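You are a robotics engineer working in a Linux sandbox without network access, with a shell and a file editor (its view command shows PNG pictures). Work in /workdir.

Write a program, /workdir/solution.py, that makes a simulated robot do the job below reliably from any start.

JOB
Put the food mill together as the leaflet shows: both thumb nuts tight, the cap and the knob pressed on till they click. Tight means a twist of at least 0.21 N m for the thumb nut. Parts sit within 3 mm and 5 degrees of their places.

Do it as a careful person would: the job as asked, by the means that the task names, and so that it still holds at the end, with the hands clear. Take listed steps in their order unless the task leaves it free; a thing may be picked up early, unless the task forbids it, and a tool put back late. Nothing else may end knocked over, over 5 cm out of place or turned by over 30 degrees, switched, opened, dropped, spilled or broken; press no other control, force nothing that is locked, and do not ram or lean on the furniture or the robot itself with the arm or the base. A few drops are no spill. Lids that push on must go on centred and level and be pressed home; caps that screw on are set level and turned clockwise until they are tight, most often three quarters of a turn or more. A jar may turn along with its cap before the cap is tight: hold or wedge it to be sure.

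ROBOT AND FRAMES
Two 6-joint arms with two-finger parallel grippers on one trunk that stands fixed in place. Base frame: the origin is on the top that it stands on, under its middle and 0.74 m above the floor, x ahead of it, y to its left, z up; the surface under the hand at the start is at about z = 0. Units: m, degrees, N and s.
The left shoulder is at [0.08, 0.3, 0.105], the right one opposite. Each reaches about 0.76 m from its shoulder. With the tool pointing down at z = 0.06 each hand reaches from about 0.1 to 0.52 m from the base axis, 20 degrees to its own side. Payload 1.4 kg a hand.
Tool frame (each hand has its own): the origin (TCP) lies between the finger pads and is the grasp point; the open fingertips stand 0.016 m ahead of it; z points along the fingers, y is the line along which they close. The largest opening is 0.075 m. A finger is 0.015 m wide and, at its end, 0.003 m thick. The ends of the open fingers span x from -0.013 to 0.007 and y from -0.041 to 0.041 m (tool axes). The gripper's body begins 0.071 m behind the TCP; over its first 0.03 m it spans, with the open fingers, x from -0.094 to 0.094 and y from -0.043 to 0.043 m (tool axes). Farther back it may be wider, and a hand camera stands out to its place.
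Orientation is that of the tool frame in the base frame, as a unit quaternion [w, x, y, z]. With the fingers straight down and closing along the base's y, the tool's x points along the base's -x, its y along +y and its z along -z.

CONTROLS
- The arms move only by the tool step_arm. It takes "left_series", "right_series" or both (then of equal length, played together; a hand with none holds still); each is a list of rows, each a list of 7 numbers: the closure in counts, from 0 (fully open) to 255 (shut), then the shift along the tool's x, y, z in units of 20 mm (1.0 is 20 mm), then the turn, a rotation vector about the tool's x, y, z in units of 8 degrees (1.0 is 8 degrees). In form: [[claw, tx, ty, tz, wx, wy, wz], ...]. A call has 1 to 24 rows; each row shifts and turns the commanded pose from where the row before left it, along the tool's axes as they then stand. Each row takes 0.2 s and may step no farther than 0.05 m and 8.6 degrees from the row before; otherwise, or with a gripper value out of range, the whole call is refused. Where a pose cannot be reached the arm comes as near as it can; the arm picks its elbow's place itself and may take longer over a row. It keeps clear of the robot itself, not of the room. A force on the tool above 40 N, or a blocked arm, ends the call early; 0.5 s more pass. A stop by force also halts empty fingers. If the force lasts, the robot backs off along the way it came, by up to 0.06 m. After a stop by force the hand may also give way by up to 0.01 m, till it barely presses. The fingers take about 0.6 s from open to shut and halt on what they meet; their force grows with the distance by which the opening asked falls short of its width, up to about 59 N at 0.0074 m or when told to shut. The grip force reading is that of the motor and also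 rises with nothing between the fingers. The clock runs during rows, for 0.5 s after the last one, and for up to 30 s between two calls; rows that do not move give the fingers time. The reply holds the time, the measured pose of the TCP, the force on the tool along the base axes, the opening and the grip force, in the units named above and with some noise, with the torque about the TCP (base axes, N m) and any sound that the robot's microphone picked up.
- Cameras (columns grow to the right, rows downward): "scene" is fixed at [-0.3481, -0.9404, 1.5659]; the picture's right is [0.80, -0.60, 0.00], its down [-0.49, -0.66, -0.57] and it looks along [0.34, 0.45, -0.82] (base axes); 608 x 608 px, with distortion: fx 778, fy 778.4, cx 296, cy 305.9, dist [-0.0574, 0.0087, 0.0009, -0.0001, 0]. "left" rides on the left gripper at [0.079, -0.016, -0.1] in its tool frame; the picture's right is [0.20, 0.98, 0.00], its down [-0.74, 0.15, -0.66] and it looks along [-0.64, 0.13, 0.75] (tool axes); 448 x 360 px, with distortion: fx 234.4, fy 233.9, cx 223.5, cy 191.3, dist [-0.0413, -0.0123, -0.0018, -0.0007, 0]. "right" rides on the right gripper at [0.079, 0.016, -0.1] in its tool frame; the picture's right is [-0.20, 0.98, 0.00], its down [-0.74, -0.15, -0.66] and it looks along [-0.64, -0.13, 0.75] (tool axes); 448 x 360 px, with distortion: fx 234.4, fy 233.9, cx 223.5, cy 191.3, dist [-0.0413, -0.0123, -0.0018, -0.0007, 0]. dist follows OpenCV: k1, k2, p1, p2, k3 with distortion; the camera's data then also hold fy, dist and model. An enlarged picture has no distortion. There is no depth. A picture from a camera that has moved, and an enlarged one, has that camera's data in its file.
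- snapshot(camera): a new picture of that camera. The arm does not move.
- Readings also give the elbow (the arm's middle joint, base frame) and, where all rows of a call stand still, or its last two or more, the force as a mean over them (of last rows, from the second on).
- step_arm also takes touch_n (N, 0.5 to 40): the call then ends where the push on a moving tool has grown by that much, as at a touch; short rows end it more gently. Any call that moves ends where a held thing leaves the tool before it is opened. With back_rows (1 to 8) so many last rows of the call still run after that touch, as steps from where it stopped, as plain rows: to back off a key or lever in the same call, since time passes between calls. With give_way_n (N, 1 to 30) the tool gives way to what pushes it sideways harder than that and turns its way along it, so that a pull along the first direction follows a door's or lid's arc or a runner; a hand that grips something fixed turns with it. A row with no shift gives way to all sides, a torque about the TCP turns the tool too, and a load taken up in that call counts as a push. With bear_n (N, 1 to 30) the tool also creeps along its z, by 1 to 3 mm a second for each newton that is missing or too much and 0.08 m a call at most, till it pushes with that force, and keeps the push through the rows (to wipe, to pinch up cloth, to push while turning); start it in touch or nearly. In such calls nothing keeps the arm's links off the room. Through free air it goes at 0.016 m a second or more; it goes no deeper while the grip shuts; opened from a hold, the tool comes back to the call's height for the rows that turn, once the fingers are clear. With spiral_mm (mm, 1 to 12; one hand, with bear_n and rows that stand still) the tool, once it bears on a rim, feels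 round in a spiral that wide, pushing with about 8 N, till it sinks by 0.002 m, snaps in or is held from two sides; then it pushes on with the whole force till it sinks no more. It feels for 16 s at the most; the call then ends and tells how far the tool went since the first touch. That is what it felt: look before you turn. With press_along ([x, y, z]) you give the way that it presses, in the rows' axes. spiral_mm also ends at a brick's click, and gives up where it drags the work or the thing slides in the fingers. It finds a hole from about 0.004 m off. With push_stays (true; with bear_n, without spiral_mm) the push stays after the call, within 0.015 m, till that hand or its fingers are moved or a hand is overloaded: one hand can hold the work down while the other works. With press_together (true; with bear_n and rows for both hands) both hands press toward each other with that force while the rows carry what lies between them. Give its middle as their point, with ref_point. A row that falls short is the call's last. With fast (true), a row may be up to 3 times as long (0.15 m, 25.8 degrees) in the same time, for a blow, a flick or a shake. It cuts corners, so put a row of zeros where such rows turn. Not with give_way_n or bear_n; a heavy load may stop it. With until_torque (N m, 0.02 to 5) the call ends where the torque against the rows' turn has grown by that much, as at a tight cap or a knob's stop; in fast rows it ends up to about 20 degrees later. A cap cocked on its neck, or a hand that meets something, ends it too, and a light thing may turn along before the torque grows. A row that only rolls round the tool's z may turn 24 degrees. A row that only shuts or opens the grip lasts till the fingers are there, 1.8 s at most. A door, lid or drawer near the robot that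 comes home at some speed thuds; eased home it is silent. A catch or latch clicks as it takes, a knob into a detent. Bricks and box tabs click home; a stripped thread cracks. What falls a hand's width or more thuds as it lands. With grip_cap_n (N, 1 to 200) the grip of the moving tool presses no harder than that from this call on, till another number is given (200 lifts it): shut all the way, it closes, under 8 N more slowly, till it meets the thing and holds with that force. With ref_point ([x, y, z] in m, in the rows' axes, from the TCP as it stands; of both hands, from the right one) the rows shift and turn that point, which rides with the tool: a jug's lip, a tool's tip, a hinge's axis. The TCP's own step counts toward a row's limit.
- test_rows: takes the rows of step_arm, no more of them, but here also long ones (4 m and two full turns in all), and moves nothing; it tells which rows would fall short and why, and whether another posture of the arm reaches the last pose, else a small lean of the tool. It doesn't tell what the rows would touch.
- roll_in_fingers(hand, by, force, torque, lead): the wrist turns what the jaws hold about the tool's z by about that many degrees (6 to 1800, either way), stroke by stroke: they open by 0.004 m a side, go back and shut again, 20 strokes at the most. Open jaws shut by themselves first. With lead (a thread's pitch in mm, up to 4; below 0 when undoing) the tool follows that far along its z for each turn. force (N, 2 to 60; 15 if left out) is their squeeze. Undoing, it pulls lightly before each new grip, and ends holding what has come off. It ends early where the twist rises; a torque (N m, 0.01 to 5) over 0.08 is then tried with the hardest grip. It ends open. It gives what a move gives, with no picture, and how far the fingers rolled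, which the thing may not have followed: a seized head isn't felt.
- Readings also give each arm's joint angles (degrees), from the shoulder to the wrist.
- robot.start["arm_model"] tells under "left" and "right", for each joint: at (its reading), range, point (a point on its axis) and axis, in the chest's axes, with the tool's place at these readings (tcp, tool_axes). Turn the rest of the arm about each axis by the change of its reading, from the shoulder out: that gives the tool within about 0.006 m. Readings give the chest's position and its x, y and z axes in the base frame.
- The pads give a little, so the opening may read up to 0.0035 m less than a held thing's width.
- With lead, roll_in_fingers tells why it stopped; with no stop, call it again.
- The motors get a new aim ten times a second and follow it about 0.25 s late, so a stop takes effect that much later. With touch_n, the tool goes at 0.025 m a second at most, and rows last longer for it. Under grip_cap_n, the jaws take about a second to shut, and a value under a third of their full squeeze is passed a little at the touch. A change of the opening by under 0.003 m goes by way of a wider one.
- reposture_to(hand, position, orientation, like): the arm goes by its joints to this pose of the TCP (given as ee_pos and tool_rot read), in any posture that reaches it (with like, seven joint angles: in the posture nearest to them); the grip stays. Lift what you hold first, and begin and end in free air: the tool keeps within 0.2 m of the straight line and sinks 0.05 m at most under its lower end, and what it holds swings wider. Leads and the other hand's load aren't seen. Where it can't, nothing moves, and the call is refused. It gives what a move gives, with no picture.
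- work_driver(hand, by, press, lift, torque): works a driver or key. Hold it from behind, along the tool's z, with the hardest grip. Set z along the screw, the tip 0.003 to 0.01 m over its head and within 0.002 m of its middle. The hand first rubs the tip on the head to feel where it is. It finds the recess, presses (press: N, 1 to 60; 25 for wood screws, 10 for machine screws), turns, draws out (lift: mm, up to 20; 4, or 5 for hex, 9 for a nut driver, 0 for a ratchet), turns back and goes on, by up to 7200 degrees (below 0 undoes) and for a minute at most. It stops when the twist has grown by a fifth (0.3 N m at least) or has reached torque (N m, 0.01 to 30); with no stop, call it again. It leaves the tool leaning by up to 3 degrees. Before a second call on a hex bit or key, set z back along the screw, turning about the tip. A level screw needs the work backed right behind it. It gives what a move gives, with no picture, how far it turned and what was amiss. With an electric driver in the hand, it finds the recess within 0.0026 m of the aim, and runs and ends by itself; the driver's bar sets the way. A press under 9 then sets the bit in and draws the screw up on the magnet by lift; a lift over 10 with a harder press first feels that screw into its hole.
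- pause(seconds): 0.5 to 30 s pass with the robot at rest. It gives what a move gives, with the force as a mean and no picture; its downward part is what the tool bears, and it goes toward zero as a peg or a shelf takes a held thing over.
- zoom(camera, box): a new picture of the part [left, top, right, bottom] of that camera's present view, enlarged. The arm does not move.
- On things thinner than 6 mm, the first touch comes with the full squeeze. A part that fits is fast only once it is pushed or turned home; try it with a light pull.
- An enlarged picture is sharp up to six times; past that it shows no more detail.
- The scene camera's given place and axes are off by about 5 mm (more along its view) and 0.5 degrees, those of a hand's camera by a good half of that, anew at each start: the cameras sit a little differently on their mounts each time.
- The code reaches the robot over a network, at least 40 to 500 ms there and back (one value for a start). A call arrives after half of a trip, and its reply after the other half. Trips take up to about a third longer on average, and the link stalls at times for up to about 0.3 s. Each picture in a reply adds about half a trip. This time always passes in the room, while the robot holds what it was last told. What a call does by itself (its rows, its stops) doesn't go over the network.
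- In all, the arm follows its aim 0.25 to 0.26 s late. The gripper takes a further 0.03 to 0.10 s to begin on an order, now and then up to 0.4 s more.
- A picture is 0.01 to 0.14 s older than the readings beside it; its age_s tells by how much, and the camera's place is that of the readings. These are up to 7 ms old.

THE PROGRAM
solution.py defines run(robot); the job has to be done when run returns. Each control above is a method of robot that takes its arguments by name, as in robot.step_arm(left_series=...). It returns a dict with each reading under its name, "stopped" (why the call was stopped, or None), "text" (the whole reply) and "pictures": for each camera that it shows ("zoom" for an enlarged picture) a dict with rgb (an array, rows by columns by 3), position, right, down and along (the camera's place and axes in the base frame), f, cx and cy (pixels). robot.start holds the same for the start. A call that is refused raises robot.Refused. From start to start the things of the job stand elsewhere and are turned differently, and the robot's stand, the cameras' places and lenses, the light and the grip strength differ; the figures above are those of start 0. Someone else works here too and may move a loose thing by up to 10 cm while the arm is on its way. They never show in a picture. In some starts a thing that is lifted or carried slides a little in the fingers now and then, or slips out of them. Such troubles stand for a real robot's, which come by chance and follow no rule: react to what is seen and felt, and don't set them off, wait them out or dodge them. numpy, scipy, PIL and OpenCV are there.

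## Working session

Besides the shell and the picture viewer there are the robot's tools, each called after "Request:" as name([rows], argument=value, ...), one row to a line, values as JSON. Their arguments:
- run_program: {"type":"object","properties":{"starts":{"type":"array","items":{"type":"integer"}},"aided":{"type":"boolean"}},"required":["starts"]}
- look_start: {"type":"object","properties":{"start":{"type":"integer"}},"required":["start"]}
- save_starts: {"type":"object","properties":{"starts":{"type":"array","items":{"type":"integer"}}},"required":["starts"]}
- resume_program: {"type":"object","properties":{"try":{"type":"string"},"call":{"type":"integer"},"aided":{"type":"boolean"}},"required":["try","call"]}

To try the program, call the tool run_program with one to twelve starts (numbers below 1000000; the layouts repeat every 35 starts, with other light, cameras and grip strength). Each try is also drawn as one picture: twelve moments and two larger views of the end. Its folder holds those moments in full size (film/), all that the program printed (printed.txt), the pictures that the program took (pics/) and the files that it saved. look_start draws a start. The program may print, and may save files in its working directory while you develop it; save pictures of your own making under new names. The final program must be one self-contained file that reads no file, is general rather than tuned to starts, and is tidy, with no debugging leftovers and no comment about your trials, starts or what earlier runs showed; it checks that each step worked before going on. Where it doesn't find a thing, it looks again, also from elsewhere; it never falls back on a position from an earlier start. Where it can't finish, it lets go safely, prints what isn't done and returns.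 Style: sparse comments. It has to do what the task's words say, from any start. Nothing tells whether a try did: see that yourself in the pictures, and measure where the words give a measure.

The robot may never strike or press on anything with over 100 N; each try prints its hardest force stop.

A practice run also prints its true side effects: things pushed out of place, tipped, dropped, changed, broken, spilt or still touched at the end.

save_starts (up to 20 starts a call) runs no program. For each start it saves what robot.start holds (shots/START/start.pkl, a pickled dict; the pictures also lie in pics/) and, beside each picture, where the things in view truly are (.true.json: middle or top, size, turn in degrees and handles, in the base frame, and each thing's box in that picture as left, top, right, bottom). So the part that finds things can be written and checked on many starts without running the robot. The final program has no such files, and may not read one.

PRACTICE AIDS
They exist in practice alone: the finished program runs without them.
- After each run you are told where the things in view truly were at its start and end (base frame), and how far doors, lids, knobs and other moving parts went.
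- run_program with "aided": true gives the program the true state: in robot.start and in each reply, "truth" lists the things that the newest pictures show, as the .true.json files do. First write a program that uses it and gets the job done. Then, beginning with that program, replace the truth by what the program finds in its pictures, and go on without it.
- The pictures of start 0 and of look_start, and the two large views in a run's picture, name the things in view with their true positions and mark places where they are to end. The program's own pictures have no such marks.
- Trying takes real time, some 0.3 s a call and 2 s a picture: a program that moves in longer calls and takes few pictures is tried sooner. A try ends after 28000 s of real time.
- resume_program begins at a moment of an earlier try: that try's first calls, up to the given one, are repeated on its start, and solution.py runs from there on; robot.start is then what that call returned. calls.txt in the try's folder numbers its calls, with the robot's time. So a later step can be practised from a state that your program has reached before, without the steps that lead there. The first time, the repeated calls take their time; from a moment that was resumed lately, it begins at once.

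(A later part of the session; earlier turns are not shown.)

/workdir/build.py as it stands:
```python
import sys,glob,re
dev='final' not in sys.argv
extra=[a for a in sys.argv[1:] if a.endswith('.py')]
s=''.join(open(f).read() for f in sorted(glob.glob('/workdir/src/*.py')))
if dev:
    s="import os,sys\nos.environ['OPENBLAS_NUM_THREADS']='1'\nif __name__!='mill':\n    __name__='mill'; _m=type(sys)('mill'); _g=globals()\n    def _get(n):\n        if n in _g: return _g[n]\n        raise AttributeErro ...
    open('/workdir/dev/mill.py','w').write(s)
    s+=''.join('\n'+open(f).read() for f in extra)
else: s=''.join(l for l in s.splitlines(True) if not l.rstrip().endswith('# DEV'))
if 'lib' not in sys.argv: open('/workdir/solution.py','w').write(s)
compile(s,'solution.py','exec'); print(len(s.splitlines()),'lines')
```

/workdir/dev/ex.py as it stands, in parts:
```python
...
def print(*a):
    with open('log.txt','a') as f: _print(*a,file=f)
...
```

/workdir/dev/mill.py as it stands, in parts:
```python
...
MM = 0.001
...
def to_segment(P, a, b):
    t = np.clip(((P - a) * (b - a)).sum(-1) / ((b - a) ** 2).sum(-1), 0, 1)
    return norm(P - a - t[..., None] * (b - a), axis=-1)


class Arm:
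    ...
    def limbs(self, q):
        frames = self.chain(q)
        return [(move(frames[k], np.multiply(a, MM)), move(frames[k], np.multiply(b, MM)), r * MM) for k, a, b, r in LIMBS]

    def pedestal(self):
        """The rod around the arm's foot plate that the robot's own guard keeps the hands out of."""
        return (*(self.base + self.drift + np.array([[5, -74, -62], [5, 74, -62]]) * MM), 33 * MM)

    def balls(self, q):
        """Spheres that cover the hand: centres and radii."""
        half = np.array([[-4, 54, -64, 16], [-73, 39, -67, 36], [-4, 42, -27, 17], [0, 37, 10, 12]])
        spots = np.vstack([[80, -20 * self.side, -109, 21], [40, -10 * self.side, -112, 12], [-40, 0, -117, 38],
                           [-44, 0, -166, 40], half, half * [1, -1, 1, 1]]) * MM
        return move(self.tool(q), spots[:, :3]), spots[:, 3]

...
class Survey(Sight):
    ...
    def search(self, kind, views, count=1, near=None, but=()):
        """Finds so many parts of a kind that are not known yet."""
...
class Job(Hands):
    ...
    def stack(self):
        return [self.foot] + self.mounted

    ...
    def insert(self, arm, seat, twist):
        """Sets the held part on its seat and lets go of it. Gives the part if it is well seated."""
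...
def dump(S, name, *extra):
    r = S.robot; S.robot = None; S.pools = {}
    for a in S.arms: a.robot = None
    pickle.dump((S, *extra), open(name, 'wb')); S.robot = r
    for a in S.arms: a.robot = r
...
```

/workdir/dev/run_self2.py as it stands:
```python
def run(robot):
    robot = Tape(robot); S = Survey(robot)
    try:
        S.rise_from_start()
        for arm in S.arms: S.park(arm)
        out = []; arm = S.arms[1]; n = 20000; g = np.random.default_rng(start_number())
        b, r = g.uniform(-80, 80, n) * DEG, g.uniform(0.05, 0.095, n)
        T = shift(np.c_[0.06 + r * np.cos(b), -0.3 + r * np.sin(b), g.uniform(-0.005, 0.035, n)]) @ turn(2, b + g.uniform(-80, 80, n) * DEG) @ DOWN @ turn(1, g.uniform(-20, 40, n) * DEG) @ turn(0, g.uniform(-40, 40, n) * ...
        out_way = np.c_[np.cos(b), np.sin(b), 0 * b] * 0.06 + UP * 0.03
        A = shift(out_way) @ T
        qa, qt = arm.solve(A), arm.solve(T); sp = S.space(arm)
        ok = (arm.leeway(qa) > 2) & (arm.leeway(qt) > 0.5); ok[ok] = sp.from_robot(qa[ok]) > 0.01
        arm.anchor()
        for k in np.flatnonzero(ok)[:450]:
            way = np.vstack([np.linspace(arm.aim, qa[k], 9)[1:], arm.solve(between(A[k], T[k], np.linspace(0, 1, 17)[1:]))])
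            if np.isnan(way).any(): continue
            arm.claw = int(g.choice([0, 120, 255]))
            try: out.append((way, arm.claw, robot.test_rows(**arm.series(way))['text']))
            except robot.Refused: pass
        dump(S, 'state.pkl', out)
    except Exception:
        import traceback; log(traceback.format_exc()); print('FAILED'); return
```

```bash
cd /workdir && sed -e 's/arm.claw = int(g.choice(\[0, 120, 255\]))/pass/' -e 's/^        arm.anchor()/        arm.anchor(); arm.grip(0.038); arm.grip(0.038)/' -e 's/g.uniform(0.05, 0.095, n)/g.uniform(0.055, 0.09, n)/' -e 's/sp.from_robot(qa\[ok\]) > 0.01/sp.from_robot(qa[ok]) > 0.005/' -e 's/\[:450\]/[:350]/' dev/run_self2.py > dev/run_self3.py && python build.py dev/run_self3.py
```

```text
2443 lines
```

Request:
run_program(starts=[1,36])

```text
start 1: the program ran to its end; ended at 101 s after 360 calls; force stops 0; side effects: none; picture: runs/020_start1/film.png
truly, at the start (base frame, m): catch bowl middle [0.392, -0.207, 0.039], turned -90.0 degrees; spacer tube middle [0.272, -0.147, 0.064], turned -90.0 degrees; spacer tube middle [0.207, -0.147, 0.064], turned -90.0 degrees; mill hopper middle [0.38, 0.323, 0.046], turned -90.0 degrees; sieve disc middle [0.198, 0.261, 0.028], turned -98.0 degrees; mill paddle middle [0.136, 0.391, 0.045], turned 75.0 degrees; thrust bush middle [0.122, 0.02, 0.014], turned 127.0 degrees; mill bridge middle [0.412, 0.038, 0.031], turned -90.0 degrees; mill crank middle [0.393, -0.337, 0.042], turned 0.0 degrees; thumb nut middle [0.109, -0.119, 0.009], turned 24.0 degrees; thumb nut middle [0.416, -0.397, 0.009], turned 76.0 degrees; spindle cap middle [0.182, -0.364, 0.025], turned 103.0 degrees; yellow t-shirt middle [0.608, -0.29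, 0.039]; shirt basket middle [0.599, -0.3, 0.033], turned -90.0 degrees; mill leaflet middle [0.597, 0.124, 0.133], turned -91.0 degrees; red napkin middle [0.353, 0.562, 0.035]
truly, at the end (base frame, m): catch bowl middle [0.392, -0.207, 0.039], turned -90.0 degrees; spacer tube middle [0.272, -0.147, 0.064], turned -90.0 degrees; spacer tube middle [0.207, -0.147, 0.064], turned -90.0 degrees; mill hopper middle [0.38, 0.323, 0.046], turned -90.0 degrees; sieve disc middle [0.198, 0.261, 0.028], turned -98.0 degrees; mill paddle middle [0.136, 0.391, 0.045], turned 75.0 degrees; thrust bush middle [0.122, 0.02, 0.014], turned 127.0 degrees; mill bridge middle [0.412, 0.038, 0.031], turned -90.0 degrees; mill crank middle [0.393, -0.337, 0.042], turned 0.0 degrees; thumb nut middle [0.416, -0.397, 0.009], turned 76.0 degrees; spindle cap middle [0.182, -0.364, 0.025], turned 103.0 degrees; red napkin middle [0.353, 0.562, 0.035]; blue tea towel middle [0.407, 0.594, 0.019]; linen basket middle [0.427, 0.573, 0.033], turned 0.0 degrees; mill foot middle [0.257, 0.038, 0.085], turned -90.0 degrees; mill board middle [0.322, 0.038, 0.016], turned -90.0 degrees

start 36: the program ran to its end; ended at 93 s after 360 calls; force stops 0; side effects: none; picture: runs/020_start36/film.png
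truly, at the start (base frame, m): catch bowl middle [0.392, -0.207, 0.039], turned -90.0 degrees; spacer tube middle [0.272, -0.147, 0.064], turned -90.0 degrees; spacer tube middle [0.207, -0.147, 0.064], turned -90.0 degrees; mill hopper middle [0.38, 0.323, 0.046], turned -90.0 degrees; sieve disc middle [0.198, 0.261, 0.028], turned -98.0 degrees; mill paddle middle [0.136, 0.391, 0.045], turned 75.0 degrees; thrust bush middle [0.122, 0.02, 0.014], turned 127.0 degrees; mill bridge middle [0.412, 0.038, 0.031], turned -90.0 degrees; mill crank middle [0.393, -0.337, 0.042], turned 0.0 degrees; thumb nut middle [0.109, -0.119, 0.009], turned 24.0 degrees; thumb nut middle [0.416, -0.397, 0.009], turned 76.0 degrees; spindle cap middle [0.182, -0.364, 0.025], turned 103.0 degrees; crank knob middle [0.201, -0.243, 0.037], turned 45.0 degrees; yellow t-shirt middle [0.608, -0.29, 0.039]; shirt basket middle [0.599, -0.3, 0.033], turned -90.0 degrees; mill leaflet middle [0.597, 0.124, 0.133], turned -91.0 degrees
truly, at the end (base frame, m): catch bowl middle [0.392, -0.207, 0.039], turned -90.0 degrees; spacer tube middle [0.272, -0.147, 0.064], turned -90.0 degrees; spacer tube middle [0.207, -0.147, 0.064], turned -90.0 degrees; mill hopper middle [0.38, 0.323, 0.046], turned -90.0 degrees; sieve disc middle [0.198, 0.261, 0.028], turned -98.0 degrees; mill paddle middle [0.136, 0.391, 0.045], turned 75.0 degrees; mill bridge middle [0.412, 0.038, 0.031], turned -90.0 degrees; mill crank middle [0.393, -0.337, 0.042], turned 0.0 degrees; thumb nut middle [0.416, -0.397, 0.009], turned 76.0 degrees; spindle cap middle [0.182, -0.364, 0.025], turned 103.0 degrees; crank knob middle [0.201, -0.243, 0.037], turned 45.0 degrees; red napkin middle [0.353, 0.562,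 0.035]; blue tea towel middle [0.407, 0.594, 0.019]; linen basket middle [0.427, 0.573, 0.033], turned 0.0 degrees; mill foot middle [0.257, 0.038, 0.085], turned -90.0 degrees; mill board middle [0.322, 0.038, 0.016], turned -90.0 degrees
```

```bash
cd /workdir && cat > /tmp/a.py <<'E'
import sys; sys.path.insert(0,'/workdir/dev')
import mill; from mill import *
import re,collections
def load(runs):
    D=[]
    for r in runs:
        S,out=pickle.load(open(f'/workdir/runs/{r}/state.pkl','rb')); D+=out
    Q,Y=[],[]
    for way,claw,t in D:
        m=re.search(r'row (\d+)',t); k=int(m.group(1))-1 if m else 24
        if m and 'body' not in t: continue
        for i in range(7,min(k+1,24)): Q.append(way[i]); Y.append(i==k)
    return S,np.array(Q),np.array(Y)
for runs in (('019_start1','019_start4'),('020_start1','020_start36')):
    S,Q,Y=load(runs); arm=S.arms[1]; P,rad=arm.balls(Q); print(arm.width)
    G=np.stack([to_segment(P,a[...,None,:],b[...,None,:])-rad-r for a,b,r in arm.limbs(Q)[:3]+[arm.pedestal()]],1)/MM
    g=G.min((1,2)); ball=G.min(1).argmin(1)
    for n,k in dict(cam=[0,1],root=[4,8],body=[5,9,2,3],mid=[6,10],tip=[7,11]).items():
        m=np.isin(ball,k); print(n,(m&Y).sum(),np.percentile(g[m&Y],[10,50,90]) if (m&Y).any() else '',np.percentile(g[m&~Y],[1,5]))
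pickle.dump((S,Q,Y),open('/tmp/guard3.pkl','wb'))
E
python /tmp/a.py
```

```text
0.0753
cam 200 [-7.043 -2.164  1.573] [-4.279 -0.636]
root 176 [-5.944 -2.26   0.126] [-2.642 -0.328]
body 1 [-0.24 -0.24 -0.24] [3.519 3.809]
mid 123 [-6.514 -2.545  0.355] [-2.37   0.254]
tip 267 [-11.168  -3.172   0.715] [-7.124 -0.691]
0.038
cam 235 [-6.492 -1.84   2.344] [-4.712 -1.07 ]
root 154 [-19.854 -11.247  -3.829] [-17.088 -12.368]Traceback (most recent call last):
  File "/tmp/a.py", line 19, in <module>
    m=np.isin(ball,k); print(n,(m&Y).sum(),np.percentile(g[m&Y],[10,50,90]) if (m&Y).any() else '',np.percentile(g[m&~Y],[1,5]))
                                                                                                   ~~~~~~~~~~~~~^^^^^^^^^^^^^^^
    return _quantile_unchecked(
        a, q, axis, out, overwrite_input, method, keepdims, weights)
    return _ureduce(a,
                    func=_quantile_ureduce_func,
    ...<5 lines>...
                    overwrite_input=overwrite_input,
                    method=method)
    r = func(a, **kwargs)
    result = _quantile(arr,
                       quantiles=q,
    ...<2 lines>...
                       out=out,
                       weights=wgt)
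    slices_having_nans = np.isnan(arr[-1, ...])
                                  ~~~^^^^^^^^^
IndexError: index -1 is out of bounds for axis 0 with size 0
```

```bash
cd /workdir; wc -l src/*; cat src/80_grips.py
```

```text
    99 src/10_geo.py
   138 src/20_shapes.py
   279 src/30_vision.py
   225 src/40_arm.py
   140 src/50_space.py
   227 src/60_sight.py
   309 src/70_survey.py
   115 src/80_grips.py
   317 src/85_hands.py
   408 src/90_job.py
  2257 total


# ---------------------------------------------------------------- ways to hold the parts

class Grip:
    """A family of grasps (tool poses in the part's frame). Lengths are given in mm and angles in degrees.

    steep: the largest pitch at which the part can be set on its seat. hinge: the part's axis to tip it about.
    """

    def __init__(self, kind, width, opening, frames, pitches, aheads, steep=90, hinge=1, askew=False):
        self.kind, self.width, self.opening, self.hinge, self.askew = kind, width * MM, opening * MM, hinge, askew
        pitch, ahead = (np.tile(a.ravel(), len(frames)) for a in np.meshgrid(pitches, aheads))
        grasps = np.repeat(frames, len(pitch) // len(frames), 0) @ DOWN @ turn(1, pitch * DEG) @ rise(-ahead * MM)
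        hand, near = gripper(opening, 1).dots(6 * MM), cKDTree(SHAPES[kind].dots(3 * MM))
        free = near.query(move(grasps, hand), distance_upper_bound=0.01)[0].min(1) > 2 * MM
        self.grasps, pitch = grasps[free], abs(pitch[free])
        self.costs = np.minimum(pitch, 180 - pitch) / 40 + (ahead[free] - min(aheads)) / 8 + 8 * askew * abs(self.grasps[:, 2, 1])
        self.seat_costs = np.where(pitch <= steep, 2 * pitch / steep, np.inf)

    def holds(self, width):
        return max(self.width - 5 * MM, 1.1 * MM) < width < self.width + (3.5 + 7 * self.askew) * MM

    def only(self, chosen):
        few = copy.copy(self)
        few.grasps = self.grasps[chosen]
        return few


def axial(*heights):
    return rise(np.multiply(heights, MM))


def on_rim(radius, height, slope, bearings):
    at = shift([0, radius * MM, height * MM]) @ turn(0, -slope * DEG)
    return each(turn(2, bearings), each(at, HALVES) @ shift([-3 * MM, 0, 0]))


def along(xs, height, rolls=(0,)):
    return each(shift([[x * MM, 0, height * MM] for x in xs]), each(turn(0, np.multiply(rolls, DEG)), HALVES))


def askew(height):
    return axial(height) @ turn(0, np.array([-25, -13, 13, 25]) * DEG)


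def reversible(turns, length):
    return np.vstack([turns, each(rise(length * MM) @ turn(0, np.pi), turns)])


ROUND, HALVES, QUARTERS = (turn(2, degrees(0, 360, step)) for step in (15, 180, 90))
ALL_WAYS = np.r_[-180:180:7.5]
UNROUND = {'hopper': HALVES, 'paddle': HALVES, 'bridge': reversible(HALVES, 10), 'crank': ROUND[:1]}
SYMMETRIES = {**dict.fromkeys(SHAPES, ROUND), 'tube': reversible(ROUND, 95), 'bush': reversible(ROUND, 27), **UNROUND}
GRIPS = {kind: Grip(kind, *rest) for kind, *rest in [
    ('tube', 21.7, 38, axial(62, 76), np.r_[-90:91:7.5], [4]),
    ('bowl', 4, 26, on_rim(65.3, 36.5, 21.5, 0), np.r_[-40:41:8], [8]),
    ('hopper', 2.5, 26, on_rim(74.2, 50.2, 32.5, degrees(-52, 53, 13)), np.r_[-40:41:8], [8]),
    ('sieve', 12.2, 28, axial(11), np.r_[-45:46:7.5], [9.5, 12]),
    ('paddle', 12.8, 28, each(axial(50), ROUND[:12]), np.r_[-75:76:7.5], [4]),
    ('bush', 23.8, 38, axial(15), np.r_[-90:91:7.5], [4, 7, 10]),
    ('bridge', 27.7, 44, along([0, -25, 25], 5), np.r_[-35:36:5], [5, 8, 13]),
    ('nut', 29.8, 44, axial(11), np.r_[ALL_WAYS, -4, 4, -11, 11], [7, 9.5, 12], 11),
    ('crank', 24.2, 38, along([28], 5.5), np.r_[-35:36:5], [6, 9, 12.5]),
    ('knob', 29.8, 44, axial(27), ALL_WAYS, [4, 8], 53),
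    ('cap', 21.8, 36, axial(8), ALL_WAYS, [8, 10, 12.5], 53)]}
# Grips that only serve to set a part down again: out of a tight spot, or right side up.
MAKESHIFTS = [
    Grip('bush', 23.8, 42, askew(15), ALL_WAYS[::2], [8, 12], askew=True),
    Grip('nut', 29.8, 44, askew(11), ALL_WAYS[::2], [11, 14], askew=True),
    Grip('knob', 29.8, 46, askew(27), ALL_WAYS[::2], [8, 12], askew=True),
    Grip('cap', 21.8, 37, askew(9), ALL_WAYS[::2], [12, 14.5], askew=True),
    Grip('sieve', 2.7, 20, shift([37 * MM, 0, 1.35 * MM]) @ turn(1, np.pi / 2) @ QUARTERS[1::2], np.r_[-45:46:9], [7]),
    Grip('bridge', 10, 28, along([-25, 25], 5, [-90, 90]), np.r_[-30:31:10], [6], hinge=0),
    Grip('crank', 10.9, 28, along([28], 5.5, [-90, 90]), np.r_[-30:31:10], [7], hinge=0),
    Grip('crank', 24.2, 38, along([28], 5.5, [180]), np.r_[-40:41:10], [7, 11], hinge=0)]
# From how far tipped a part that is let go falls onto its base (degrees).
RIGHTING = dict(tube=0, bowl=0, hopper=0, sieve=60, paddle=0, bush=20, bridge=52, nut=20, crank=50, knob=15, cap=24)


def equivalents(part):
    T = part.T
    if part.kind not in UNROUND and abs(T[2, 2]) < 0.99:
        T = T @ turn(2, np.arctan2(T[2, 1], T[2, 0]))
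    return each(T, SYMMETRIES[part.kind])


def rate(space, grip, poses, travel=0.012, most_lean=6, wary=None):
    """Per pose of a part and grasp: how awkward it is to hold it there and raise it; inf where that cannot be done."""
    arm, bridge = space.arm, grip.kind == 'bridge'
    tools, pivots = each(poses, grip.grasps), np.repeat(poses, len(grip.grasps), 0)
    q, costs, k = np.zeros((len(tools), 6)), np.zeros(len(tools)), np.flatnonzero(tools[:, 2, 2] < -0.4)
    q[k] = arm.solve(tools[k])
    k = k[arm.leeway(q[k]) > 1]
    gaps = space.from_robot(q[k])
    costs[k] = 60 * np.maximum(0.04 - gaps, 0) + 400 * np.maximum(0.012 - gaps, 0)
    k, hand, narrow = k[gaps > 2 * MM], arm.hand(grip.opening).dots(9 * MM), grip.width + (7 + 3 * grip.askew) * MM
    k = k[space.over(tools[k], arm.hand(narrow).dots(9 * MM), 2 * MM) > MM]
    for stop, most, weight in ((rise(travel + 3 * MM) @ tools, most_lean, 0.5), (tools @ rise(-0.02), 12, 0),
                               (tools @ rise(-0.045), 20, 0)):
        about = pivots[k, :3, 3] + travel * UP if weight else stop[k, :3, 3]
        there, leans = arm.lean(stop[k], about, most, pivots[k, :3, 0] if weight and bridge else None)
        ok = np.isfinite(leans)
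        ok[ok] = space.clear(there[ok], 2 * MM, narrow, under=MM)
        k = k[ok]
        costs[k] += weight * leans[ok] + 2 / (2 + arm.leeway(there[ok]))
    costs[k] += 8 / (2 + arm.leeway(q[k])) + abs(q[k, 4:]) @ [0.8, 0.3]
    costs[k] += 25 * np.maximum(norm(tools[k, :2, 3] - arm.base[:2], axis=1) - 0.45, 0)
    for margin, penalty in ((2, 2.5), (4, 1.2), (6, 0.6), (10, 0.3)):
        costs[k] += penalty * (space.over(tools[k], hand, margin * MM) < MM)
    if wary:
        costs[k] += 100 * np.maximum(-wary.over(tools[k], hand, 4 * MM), 0)
    out = np.full(len(tools), np.inf)
    out[k] = costs[k]
    return out.reshape(len(poses), -1)
```

```bash
cd /workdir; cat src/85_hands.py
```

```text
# ---------------------------------------------------------------- picking up and putting down

STANDS = 0.01       # the height of the stands on which bridge and crank lie ready


def travel_time(arm, q):
    return abs((q - arm.q) * [1.5, 1, 1, 1, 1, 0.7]).max(-1)


class Hands(Survey):
    """Takes parts up and puts them down."""

    def __init__(self, robot):
        super().__init__(robot)
        self.mounted, self.origin = [], None

    def on_stack(self, part):
        x, y, z = abs(move(inv(self.foot.T), part.middle))
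        return x < 0.125 and y < 0.08 and z > FOOT_TOP * MM

    def close_ups(self, point, radius):
        """Whole and enlarged views of a place, from two sides."""
        wholes, zooms = [], []
        for arm in sorted(self.arms, key=lambda arm: abs(norm((point - arm.base)[:2]) - 0.15)):
            if len(zooms) < 2 and arm not in self.loads and self.park(self.other(arm)):
                space = self.space(arm)
                q, cameras = self.outlooks(arm, space, point, 0.15 + radius, 0.34 + radius, radius + 0.02)
                rays = cameras[:, :3, 3] - point
                costs = travel_time(arm, q) + 5 * norm(rays, axis=1) + 2 * abs(angle(rays, UP) - 40 * DEG)
                for _ in range(min(len(q), 5)):
                    crowded = sum(6 * np.maximum(40 * DEG - angle(rays, v.T[:3, 3] - point), 0) for v in zooms)
                    k = (costs + crowded).argmin()
                    costs[k] += 100
                    if len(zooms) < 2 and self.go(arm, q[k], space):
                        wholes.append(self.tint(self.snap(arm)))
                        zooms += [self.tint(view) for view in [self.zoom(arm, point, radius + 0.025)] if view]
        return wholes, zooms

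    def set_on_ground(self, part, views):
        """Depth is what the pictures tell least well; the ground under the part tells it better."""
        up, dots = UP * np.sign(part.T[2, 2]), part.mesh.dots(4 * MM)
        if angle(part.T[:3, 2], up) < 5 * DEG:
            carry([part], spin(np.cross(part.T[:3, 2], up), part.middle))
        P = move(part.T, dots)
        gaps = np.array([(P[:, 2] - edge(self.floor, np.ones((5, 5))).ravel()[cells(P)]).min() for edge in (cv2.dilate, cv2.erode)])
        gap = np.clip(0, *(gaps - STANDS * (part.kind in ('bridge', 'crank') and gaps[0] > 4 * MM)))
        ray = np.mean([unit(view.T[:3, 3] - part.middle) for view in views], axis=0)
        log('ground', gaps / MM) if abs(gap) > 3 * MM else None  # DEV
        if abs(gap) < 7 * MM:
            carry([part], shift(-gap * ray / ray[2]))

    def inspect(self, part):
        """Measures the part from close by. Gives whether it is there, and the pictures of its surroundings."""
        wholes, views = self.close_ups(part.middle, part.mesh.radius)
        self.carve(wholes)
        if not views:
            return False, wholes
        others, poses, lying = self.standing([part]), [part.T], not self.on_stack(part)
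        for view in views:
            view.unknown = view.flags
        if lying:
            attitudes = np.vstack([way[3] for way in LOOKS[part.kind][1]])
            if part.mesh.radius > 0.04:
                attitudes = turn(2, degrees(-12, 13, 2)) @ pose(part.T[:3, :3], [0, 0, 0])
            poses += [T for _, T in self.guesses(part.kind, attitudes, part.middle[:2], views)]
        found, likeness = self.recognise(part.kind, poses, views, others)
        log('inspect', part.kind, float(likeness), found.middle, (found.middle - part.middle) / MM, float(angle(found.T[:3, 2], UP) / DEG))  # DEV
        keep_fit(views, [found], others, 'inspect')  # DEV
        if likeness < 0.45:
            return False, wholes
        part.T = found.T
        if lying:
            self.set_on_ground(part, views)
        return True, wholes

    def locate(self, kind, choose):
        """A loose part of this kind, freshly measured; None if it is nowhere to be found. choose ranks several."""
        place, views = None, []
        for effort in range(6):
            spare = [b for b in self.parts if b.kind == kind and b not in self.mounted]
            if spare:
                part = min(spare, key=choose)
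                there, wholes = self.inspect(part)
                if there:
                    return part
                self.parts.remove(part)
                place, views = part.middle, views + wholes
            spots = self.spots()
            nearby = place is not None and effort < 2
            spots = spots[norm(spots[:, :2] - place[:2], axis=1) < 0.14] if nearby else spots
            self.ceiling = 0.07
            try:
                for arm in self.arms:
                    if len(spots) and norm(spots - arm.base, axis=1).min() < 0.35 and self.park(self.other(arm)):
                        views += self.tour(arm, spots, 4 if nearby else 9, [v.T for v in views])
            finally:
                self.ceiling = 0.0
            self.take_stock(views, place if nearby else None)
            log('searched', kind, effort, len(views), self.missing())  # DEV
        return None

    def resting_places(self, part, space):
        """Poses in which the part stands free on level ground, the handiest first."""
        points = part.mesh.points
        base = norm(points[points[:, 2] < 2 * MM, :2] - part.mesh.middle[:2], axis=1).max()
        free = (space.heights < self.floor + MM) & ((self.unseen < self.floor + MM) | self.shadow([part]))
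        room = sum(cv2.distanceTransform(np.uint8(free & (abs(self.floor - z) < MM)), cv2.DIST_L2, 5) * CELL
                   for z in (0, BOARD_TOP * MM))
        fits = np.argwhere(room[::5, ::5] > min(base, 0.05) + 0.014) * 5
        spots = np.c_[CORNER + CELL * fits, self.floor[tuple(fits.T)]]
        reach = np.array([norm(spots[:, :2] - arm.base[:2], axis=1) for arm in self.arms])
        costs = (abs(reach - 0.3).sum(0) + 0.4 * norm(spots - part.middle, axis=1) + (reach.min(0) < 0.17)
                 - 4 * np.minimum(room[tuple(fits.T)] - base, 0.04))
        chosen = []
        for spot in spots[np.argsort(costs)]:
            if len(chosen) < 8 and all(norm(spot - other) > 0.06 for other in chosen):
                chosen.append(spot)
        yaws = {24: ROUND[:1], 48: ROUND[:1], 2: ROUND[:12:2], 1: ROUND[::3]}[len(GRIPS[part.kind].turns)]
        rests = each(shift(np.reshape(chosen, (-1, 3))), yaws @ shift(-part.mesh.middle * [1, 1, 0]))
        return rests[space.over(rests, part.mesh.dots(7 * MM), 6 * MM) > -MM]

    def plan(self, part, seat, scatter):
        """Arm, equivalent pose and grasp to take the part with, where it goes next, and whether that is its seat."""
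        kind, grip, starts, small = part.kind, GRIPS[part.kind], holds(part), part.mesh.radius < 0.032
        self.squeeze = None
        spaces = [Space(self.heights([part]), arm, self.other(arm), self.other(arm).parked) for arm in self.arms]
        takes = np.array([rate(space, kind, starts, self.clearance(part), 12) for space in spaces]) + grip.costs
        if takes.min() > 8 or scatter > 1:
            self.squeeze = part.middle
            bold = [Space(self.heights([part]), arm, self.other(arm), self.other(arm).parked) for arm in self.arms]
            takes = np.array([rate(b, kind, starts, self.clearance(part), 12, s) for b, s in zip(bold, spaces)]) + grip.costs
        takes += scatter * rng.random(takes.shape)
        gives = np.array([rate(space, kind, each(seat.frame(), seat.turns), seat.travel, seat.lean) for space in spaces])
        gives += grip.seat_costs + seat.costs()[:, None]

        def cheapest(gives):
            total = takes.min(1) + gives.min(1)
            a, n = np.unravel_index(total.argmin(), total.shape)
            return total[a, n], self.arms[a], starts[takes[a, :, n].argmin()], grip.grasps[n], gives[a, :, n].argmin()

        best, arm, start, grasp, k = cheapest(gives)
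        plan = arm, start, grasp, seat.turns[k], True
        log('direct', kind, float(best), arm.name, float(takes.min()), float(gives.min()))  # DEV
        tips = [0] + [9, -9, 18, -18] * bool(small) + [90, -90] * bool(small and part.T[2, 2] < -0.3)
        for rest in self.resting_places(part, spaces[0]) if best > 12 and np.isfinite(takes.min()) else []:
            rests = each(rest, grip.turns[:24])
            onward = (np.array([rate(space, kind, rests).min(0) for space in spaces]) + grip.costs + gives.min(1)).min()
            extra = np.tile([onward + abs(tip) / 6 if abs(tip) < 45 else 30 for tip in tips], len(rests))
            if np.isfinite(extra).any():
                drops = each(rests, turn(1, np.multiply(tips, DEG)))
                drops = rise(rest[2, 3] - move(drops, part.mesh.points)[..., 2].min(1)) @ drops
                cost, arm, start, grasp, k = cheapest(np.array([rate(s, kind, drops) for s in spaces]) + extra[:, None])
                if 0.6 * cost + 5 < best:
                    best, plan = 0.6 * cost + 5, (arm, start, grasp, drops[k], False)
                if best < 0.6 * takes.min() + 12:
                    break
        log('plan', kind, float(best), plan[0].name, plan[4], 'pitch', float(angle(plan[2][:3, 2], -UP) / DEG), plan[2][:3, 3], self.squeeze)  # DEV
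        if not np.isfinite(best):
            raise Trouble(f'there is no way to grasp the {kind}')
        return plan

    def clearance(self, part):
        """How far the part has to be raised before it can be moved sideways."""
        low = move(part.T, part.mesh.points)[:, 2].min() + (0.056 if part.kind == 'hopper' else 0)
        return max(0.03, (0.17 - low) * self.on_stack(part))

    def follow(self, arm, tools, pivots=None, hinge=None, pace=0.3, **options):
        """Goes through these tool poses, leaning outward where the arm has to."""
        hinges = None if hinge is None else np.tile(hinge, (len(tools), 1))
        q, _ = arm.lean(tools, tools[:, :3, 3] if pivots is None else pivots, 30, hinges)
        if np.isnan(q).any():
            raise Trouble('a pose is out of reach')
        return arm.glide(q, pace, **options)

    def back_off(self, arm, distance=0.045):
        self.follow(arm, arm.tool() @ rise(-np.linspace(0, distance, 6)[1:]), pace=0.4)

    def lift(self, arm, height):
        self.follow(arm, rise(np.linspace(0, height, 9)[1:]) @ arm.tool(), pace=0.35)

    def opening(self, arm, part, tool):
        """As wide as there is room to open the fingers around the part."""
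        grip, space = GRIPS[part.kind], self.space(arm, [part])
        for width in np.linspace(grip.opening, grip.width + 7 * MM, 4):
            if space.over(rise(2 * MM)[None] @ tool, arm.hand(width).dots(9 * MM), 2 * MM)[0] > 0:
                break
        return width

    def take_away(self, part):
        """Notes that the ground is bare where the part lay, but for the stands that some lie on."""
        under = self.shadow([part])
        self.unseen[under] = np.minimum(self.unseen, self.floor + STANDS * (part.kind in ('bridge', 'crank')))[under]
        self.parts.remove(part)

    def approach(self, arm, tool, what):
        """Brings the hand to a little behind this pose."""
        behind = tool @ rise(-0.045)
        q, lean = arm.lean(behind[None], behind[None, :3, 3], 22)
        if not np.isfinite(lean[0]) or not self.go(arm, q[0]):
            raise Trouble(f'there is no free way to the {what}')

    def grasps(self, arm, kind):
        return max(GRIPS[kind].width - 5 * MM, 1.1 * MM) < arm.width < GRIPS[kind].width + 3.5 * MM

    def own_view(self, arm, part):
        return part.mesh.radius < 0.06 and self.zoom(arm, part.middle, part.mesh.radius + 0.02) or self.snap(arm)

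    def pick(self, arm, part, grasp):
        others = self.standing([part])
        self.park(self.other(arm))
        arm.grip(self.opening(arm, part, part.T @ grasp))
        self.approach(arm, part.T @ grasp, part.kind)
        view, before = self.tint(self.own_view(arm, part)), part.T
        carry([part], best_step([part], [view], others, lattice(7 * MM, MM), 1.3 * MM))
        freedoms = [loose([part], part.middle, [2, 2, 0.3], [0.1, 0.1, 1.5]), depth_free(view, part.middle)]
        align([(view, part)], freedoms, (2.5, 1.2), others)
        likeness = self.likeness(part, [view], others)
        log('pregrasp', part.kind, float(likeness), (part.T - before)[:3, 3] / MM, freedoms[1].x / MM)  # DEV
        keep_fit([view], [part], others, 'pregrasp')  # DEV
        if likeness < 0.28:
            part.T = before
            raise Trouble(f'the {part.kind} is no longer where it was')
        tool = part.T @ grasp
        way = np.linspace(arm.q, arm.solve(tool), 4)[1:]
        if np.isnan(way).any() or self.space(arm).from_robot(way).min() < 0.045 and not arm.allows(way):
            raise Trouble(f'the arm cannot get at the {part.kind} this way')
        self.follow(arm, tool @ rise(-np.linspace(0.035, 0.008, 4)))
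        arm.settle(tool @ rise(-0.008), sideways=1.5 * MM, height=3 * MM, tries=1)
        arm.settle(tool, sideways=MM, height=0.9 * MM, tries=3)
        log('at grasp', (arm.tool() - tool)[:3, 3] / MM, arm.force)  # DEV
        if norm((arm.tool() - tool)[:3, 3]) > 4 * MM:
            self.back_off(arm)
            raise Trouble(f'the fingers are blocked at the {part.kind}')
        arm.grip(0, grip_cap_n=200)
        log('gripped', arm.width / MM, (arm.tool() - tool)[:3, 3] / MM)  # DEV
        if not self.grasps(arm, part.kind):
            arm.grip(self.opening(arm, part, tool))
            self.back_off(arm)
            raise Trouble(f'the fingers missed the {part.kind}')
        height, self.origin = self.clearance(part), self.origin if self.on_stack(part) else part.T
        self.take_away(part)
        # The jaws centre the part and square it; it can only be off in the plane of the pads.
        off = inv(arm.tool()) @ tool
        self.loads[arm] = Body(part.mesh, shift(off[:3, 3] * [1, 0, 1]) @ turn(1, rotvec(off)[1]) @ inv(grasp), part.kind)
        self.lift(arm, height)
        self.check_hold(arm)

    def held(self, arm):
        load = self.loads[arm]
        return Body(load.mesh, arm.tool() @ load.T, load.kind)

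    def let_go(self, arm):
        """Opens the fingers and draws them back; gives the part."""
        part = self.held(arm)
        arm.relax()
        arm.grip(self.opening(arm, part, arm.tool()))
        del self.loads[arm]
        self.parts.append(part)
        self.back_off(arm)
        return part

    def find_spin(self, part, views, others):
        """Parts with ears, blades or an arm may have turned about their own axis."""
        if part.kind in ('hopper', 'paddle', 'crank'):
            spins = part.T @ turn(2, degrees(-24, 24.1, 0.75)) @ inv(part.T)
            carry([part], best_step([part], views, others, lattice(MM, MM), 1.3 * MM, spins))

    def find_in_hand(self, arm, part, views, others):
        """Finds how the part has slid and tipped between the pads; gives the freedom that it has there."""
        if not self.grasps(arm, part.kind):
            raise Slip(f'the {part.kind} has slipped out of the fingers')
        pivot, axes = arm.tool()[:3, 3], arm.tool()[:3, :3]
        tips = degrees(-27, 28, 3) if part.mesh.radius < 0.06 else degrees(-12, 12.1, 1)
        motions = np.array([spin(tip * axes[:, 1], pivot) for tip in tips])
        shifts = lattice(8 * MM, MM, [-MM, 0, MM]) @ axes[:, [0, 2, 1]].T
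        carry([part], best_step([part], views, others, shifts, 1.3 * MM, motions))
        self.find_spin(part, views, others)
        thin = GRIPS[part.kind].width < 5 * MM
        return loose([part], pivot, [2, 1 + thin, 2], [1 + 2 * thin, 3, 1 + 2 * thin], axes)

    def check_hold(self, arm):
        part, others = self.held(arm), self.standing()
        view, before = self.own_view(arm, part), part.T
        freedoms = [self.find_in_hand(arm, part, [view], others), depth_free(view, part.middle)]
        fit = agreement(align([(view, part)], freedoms, (3, 1.8, 1), others, count=150))
        log('in hand', part.kind, float(fit), 'moved', (part.T - before)[:3, 3] / MM, rotvec(inv(arm.tool()) @ part.T @ inv(before) @ arm.tool()) / DEG, freedoms[1].x / MM)  # DEV
        keep_fit([view], [part], others, 'hand')  # DEV
        if fit > 0.35:
            self.loads[arm].T = inv(arm.tool()) @ part.T

    def put_down(self, arm, goal):
        load = self.loads[arm]
        above = rise(0.03) @ goal @ inv(load.T)
        q, lean = arm.lean(above[None], above[None, :3, 3], 20)
        if not np.isfinite(lean[0]) or not self.go(arm, q[0]):
            raise Trouble(f'there is no free way to put the {load.kind} down')
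        self.check_hold(arm)
        self.follow(arm, rise(np.linspace(0.02, 0.005, 3)) @ goal @ inv(load.T))
        arm.settle(goal @ inv(load.T), sideways=3 * MM, height=MM, tries=3)
        self.let_go(arm)

    def lay_aside(self, arm):
        """Puts the held part back where it lay, or else in a free place."""
        part, space = self.held(arm), self.space(arm)
        goals = np.vstack([self.origin[None], each(self.resting_places(part, space), GRIPS[part.kind].turns[:24])])
        q = arm.solve(goals @ inv(self.loads[arm].T))
        for goal in goals[space.clear(q, 2 * MM, under=-2 * MM)][:6]:
            try:
                return self.put_down(arm, goal)
            except Slip:
                raise
            except Trouble:
                if arm not in self.loads:
                    return
        raise Trouble(f'there is no place to put the {part.kind} down')
```

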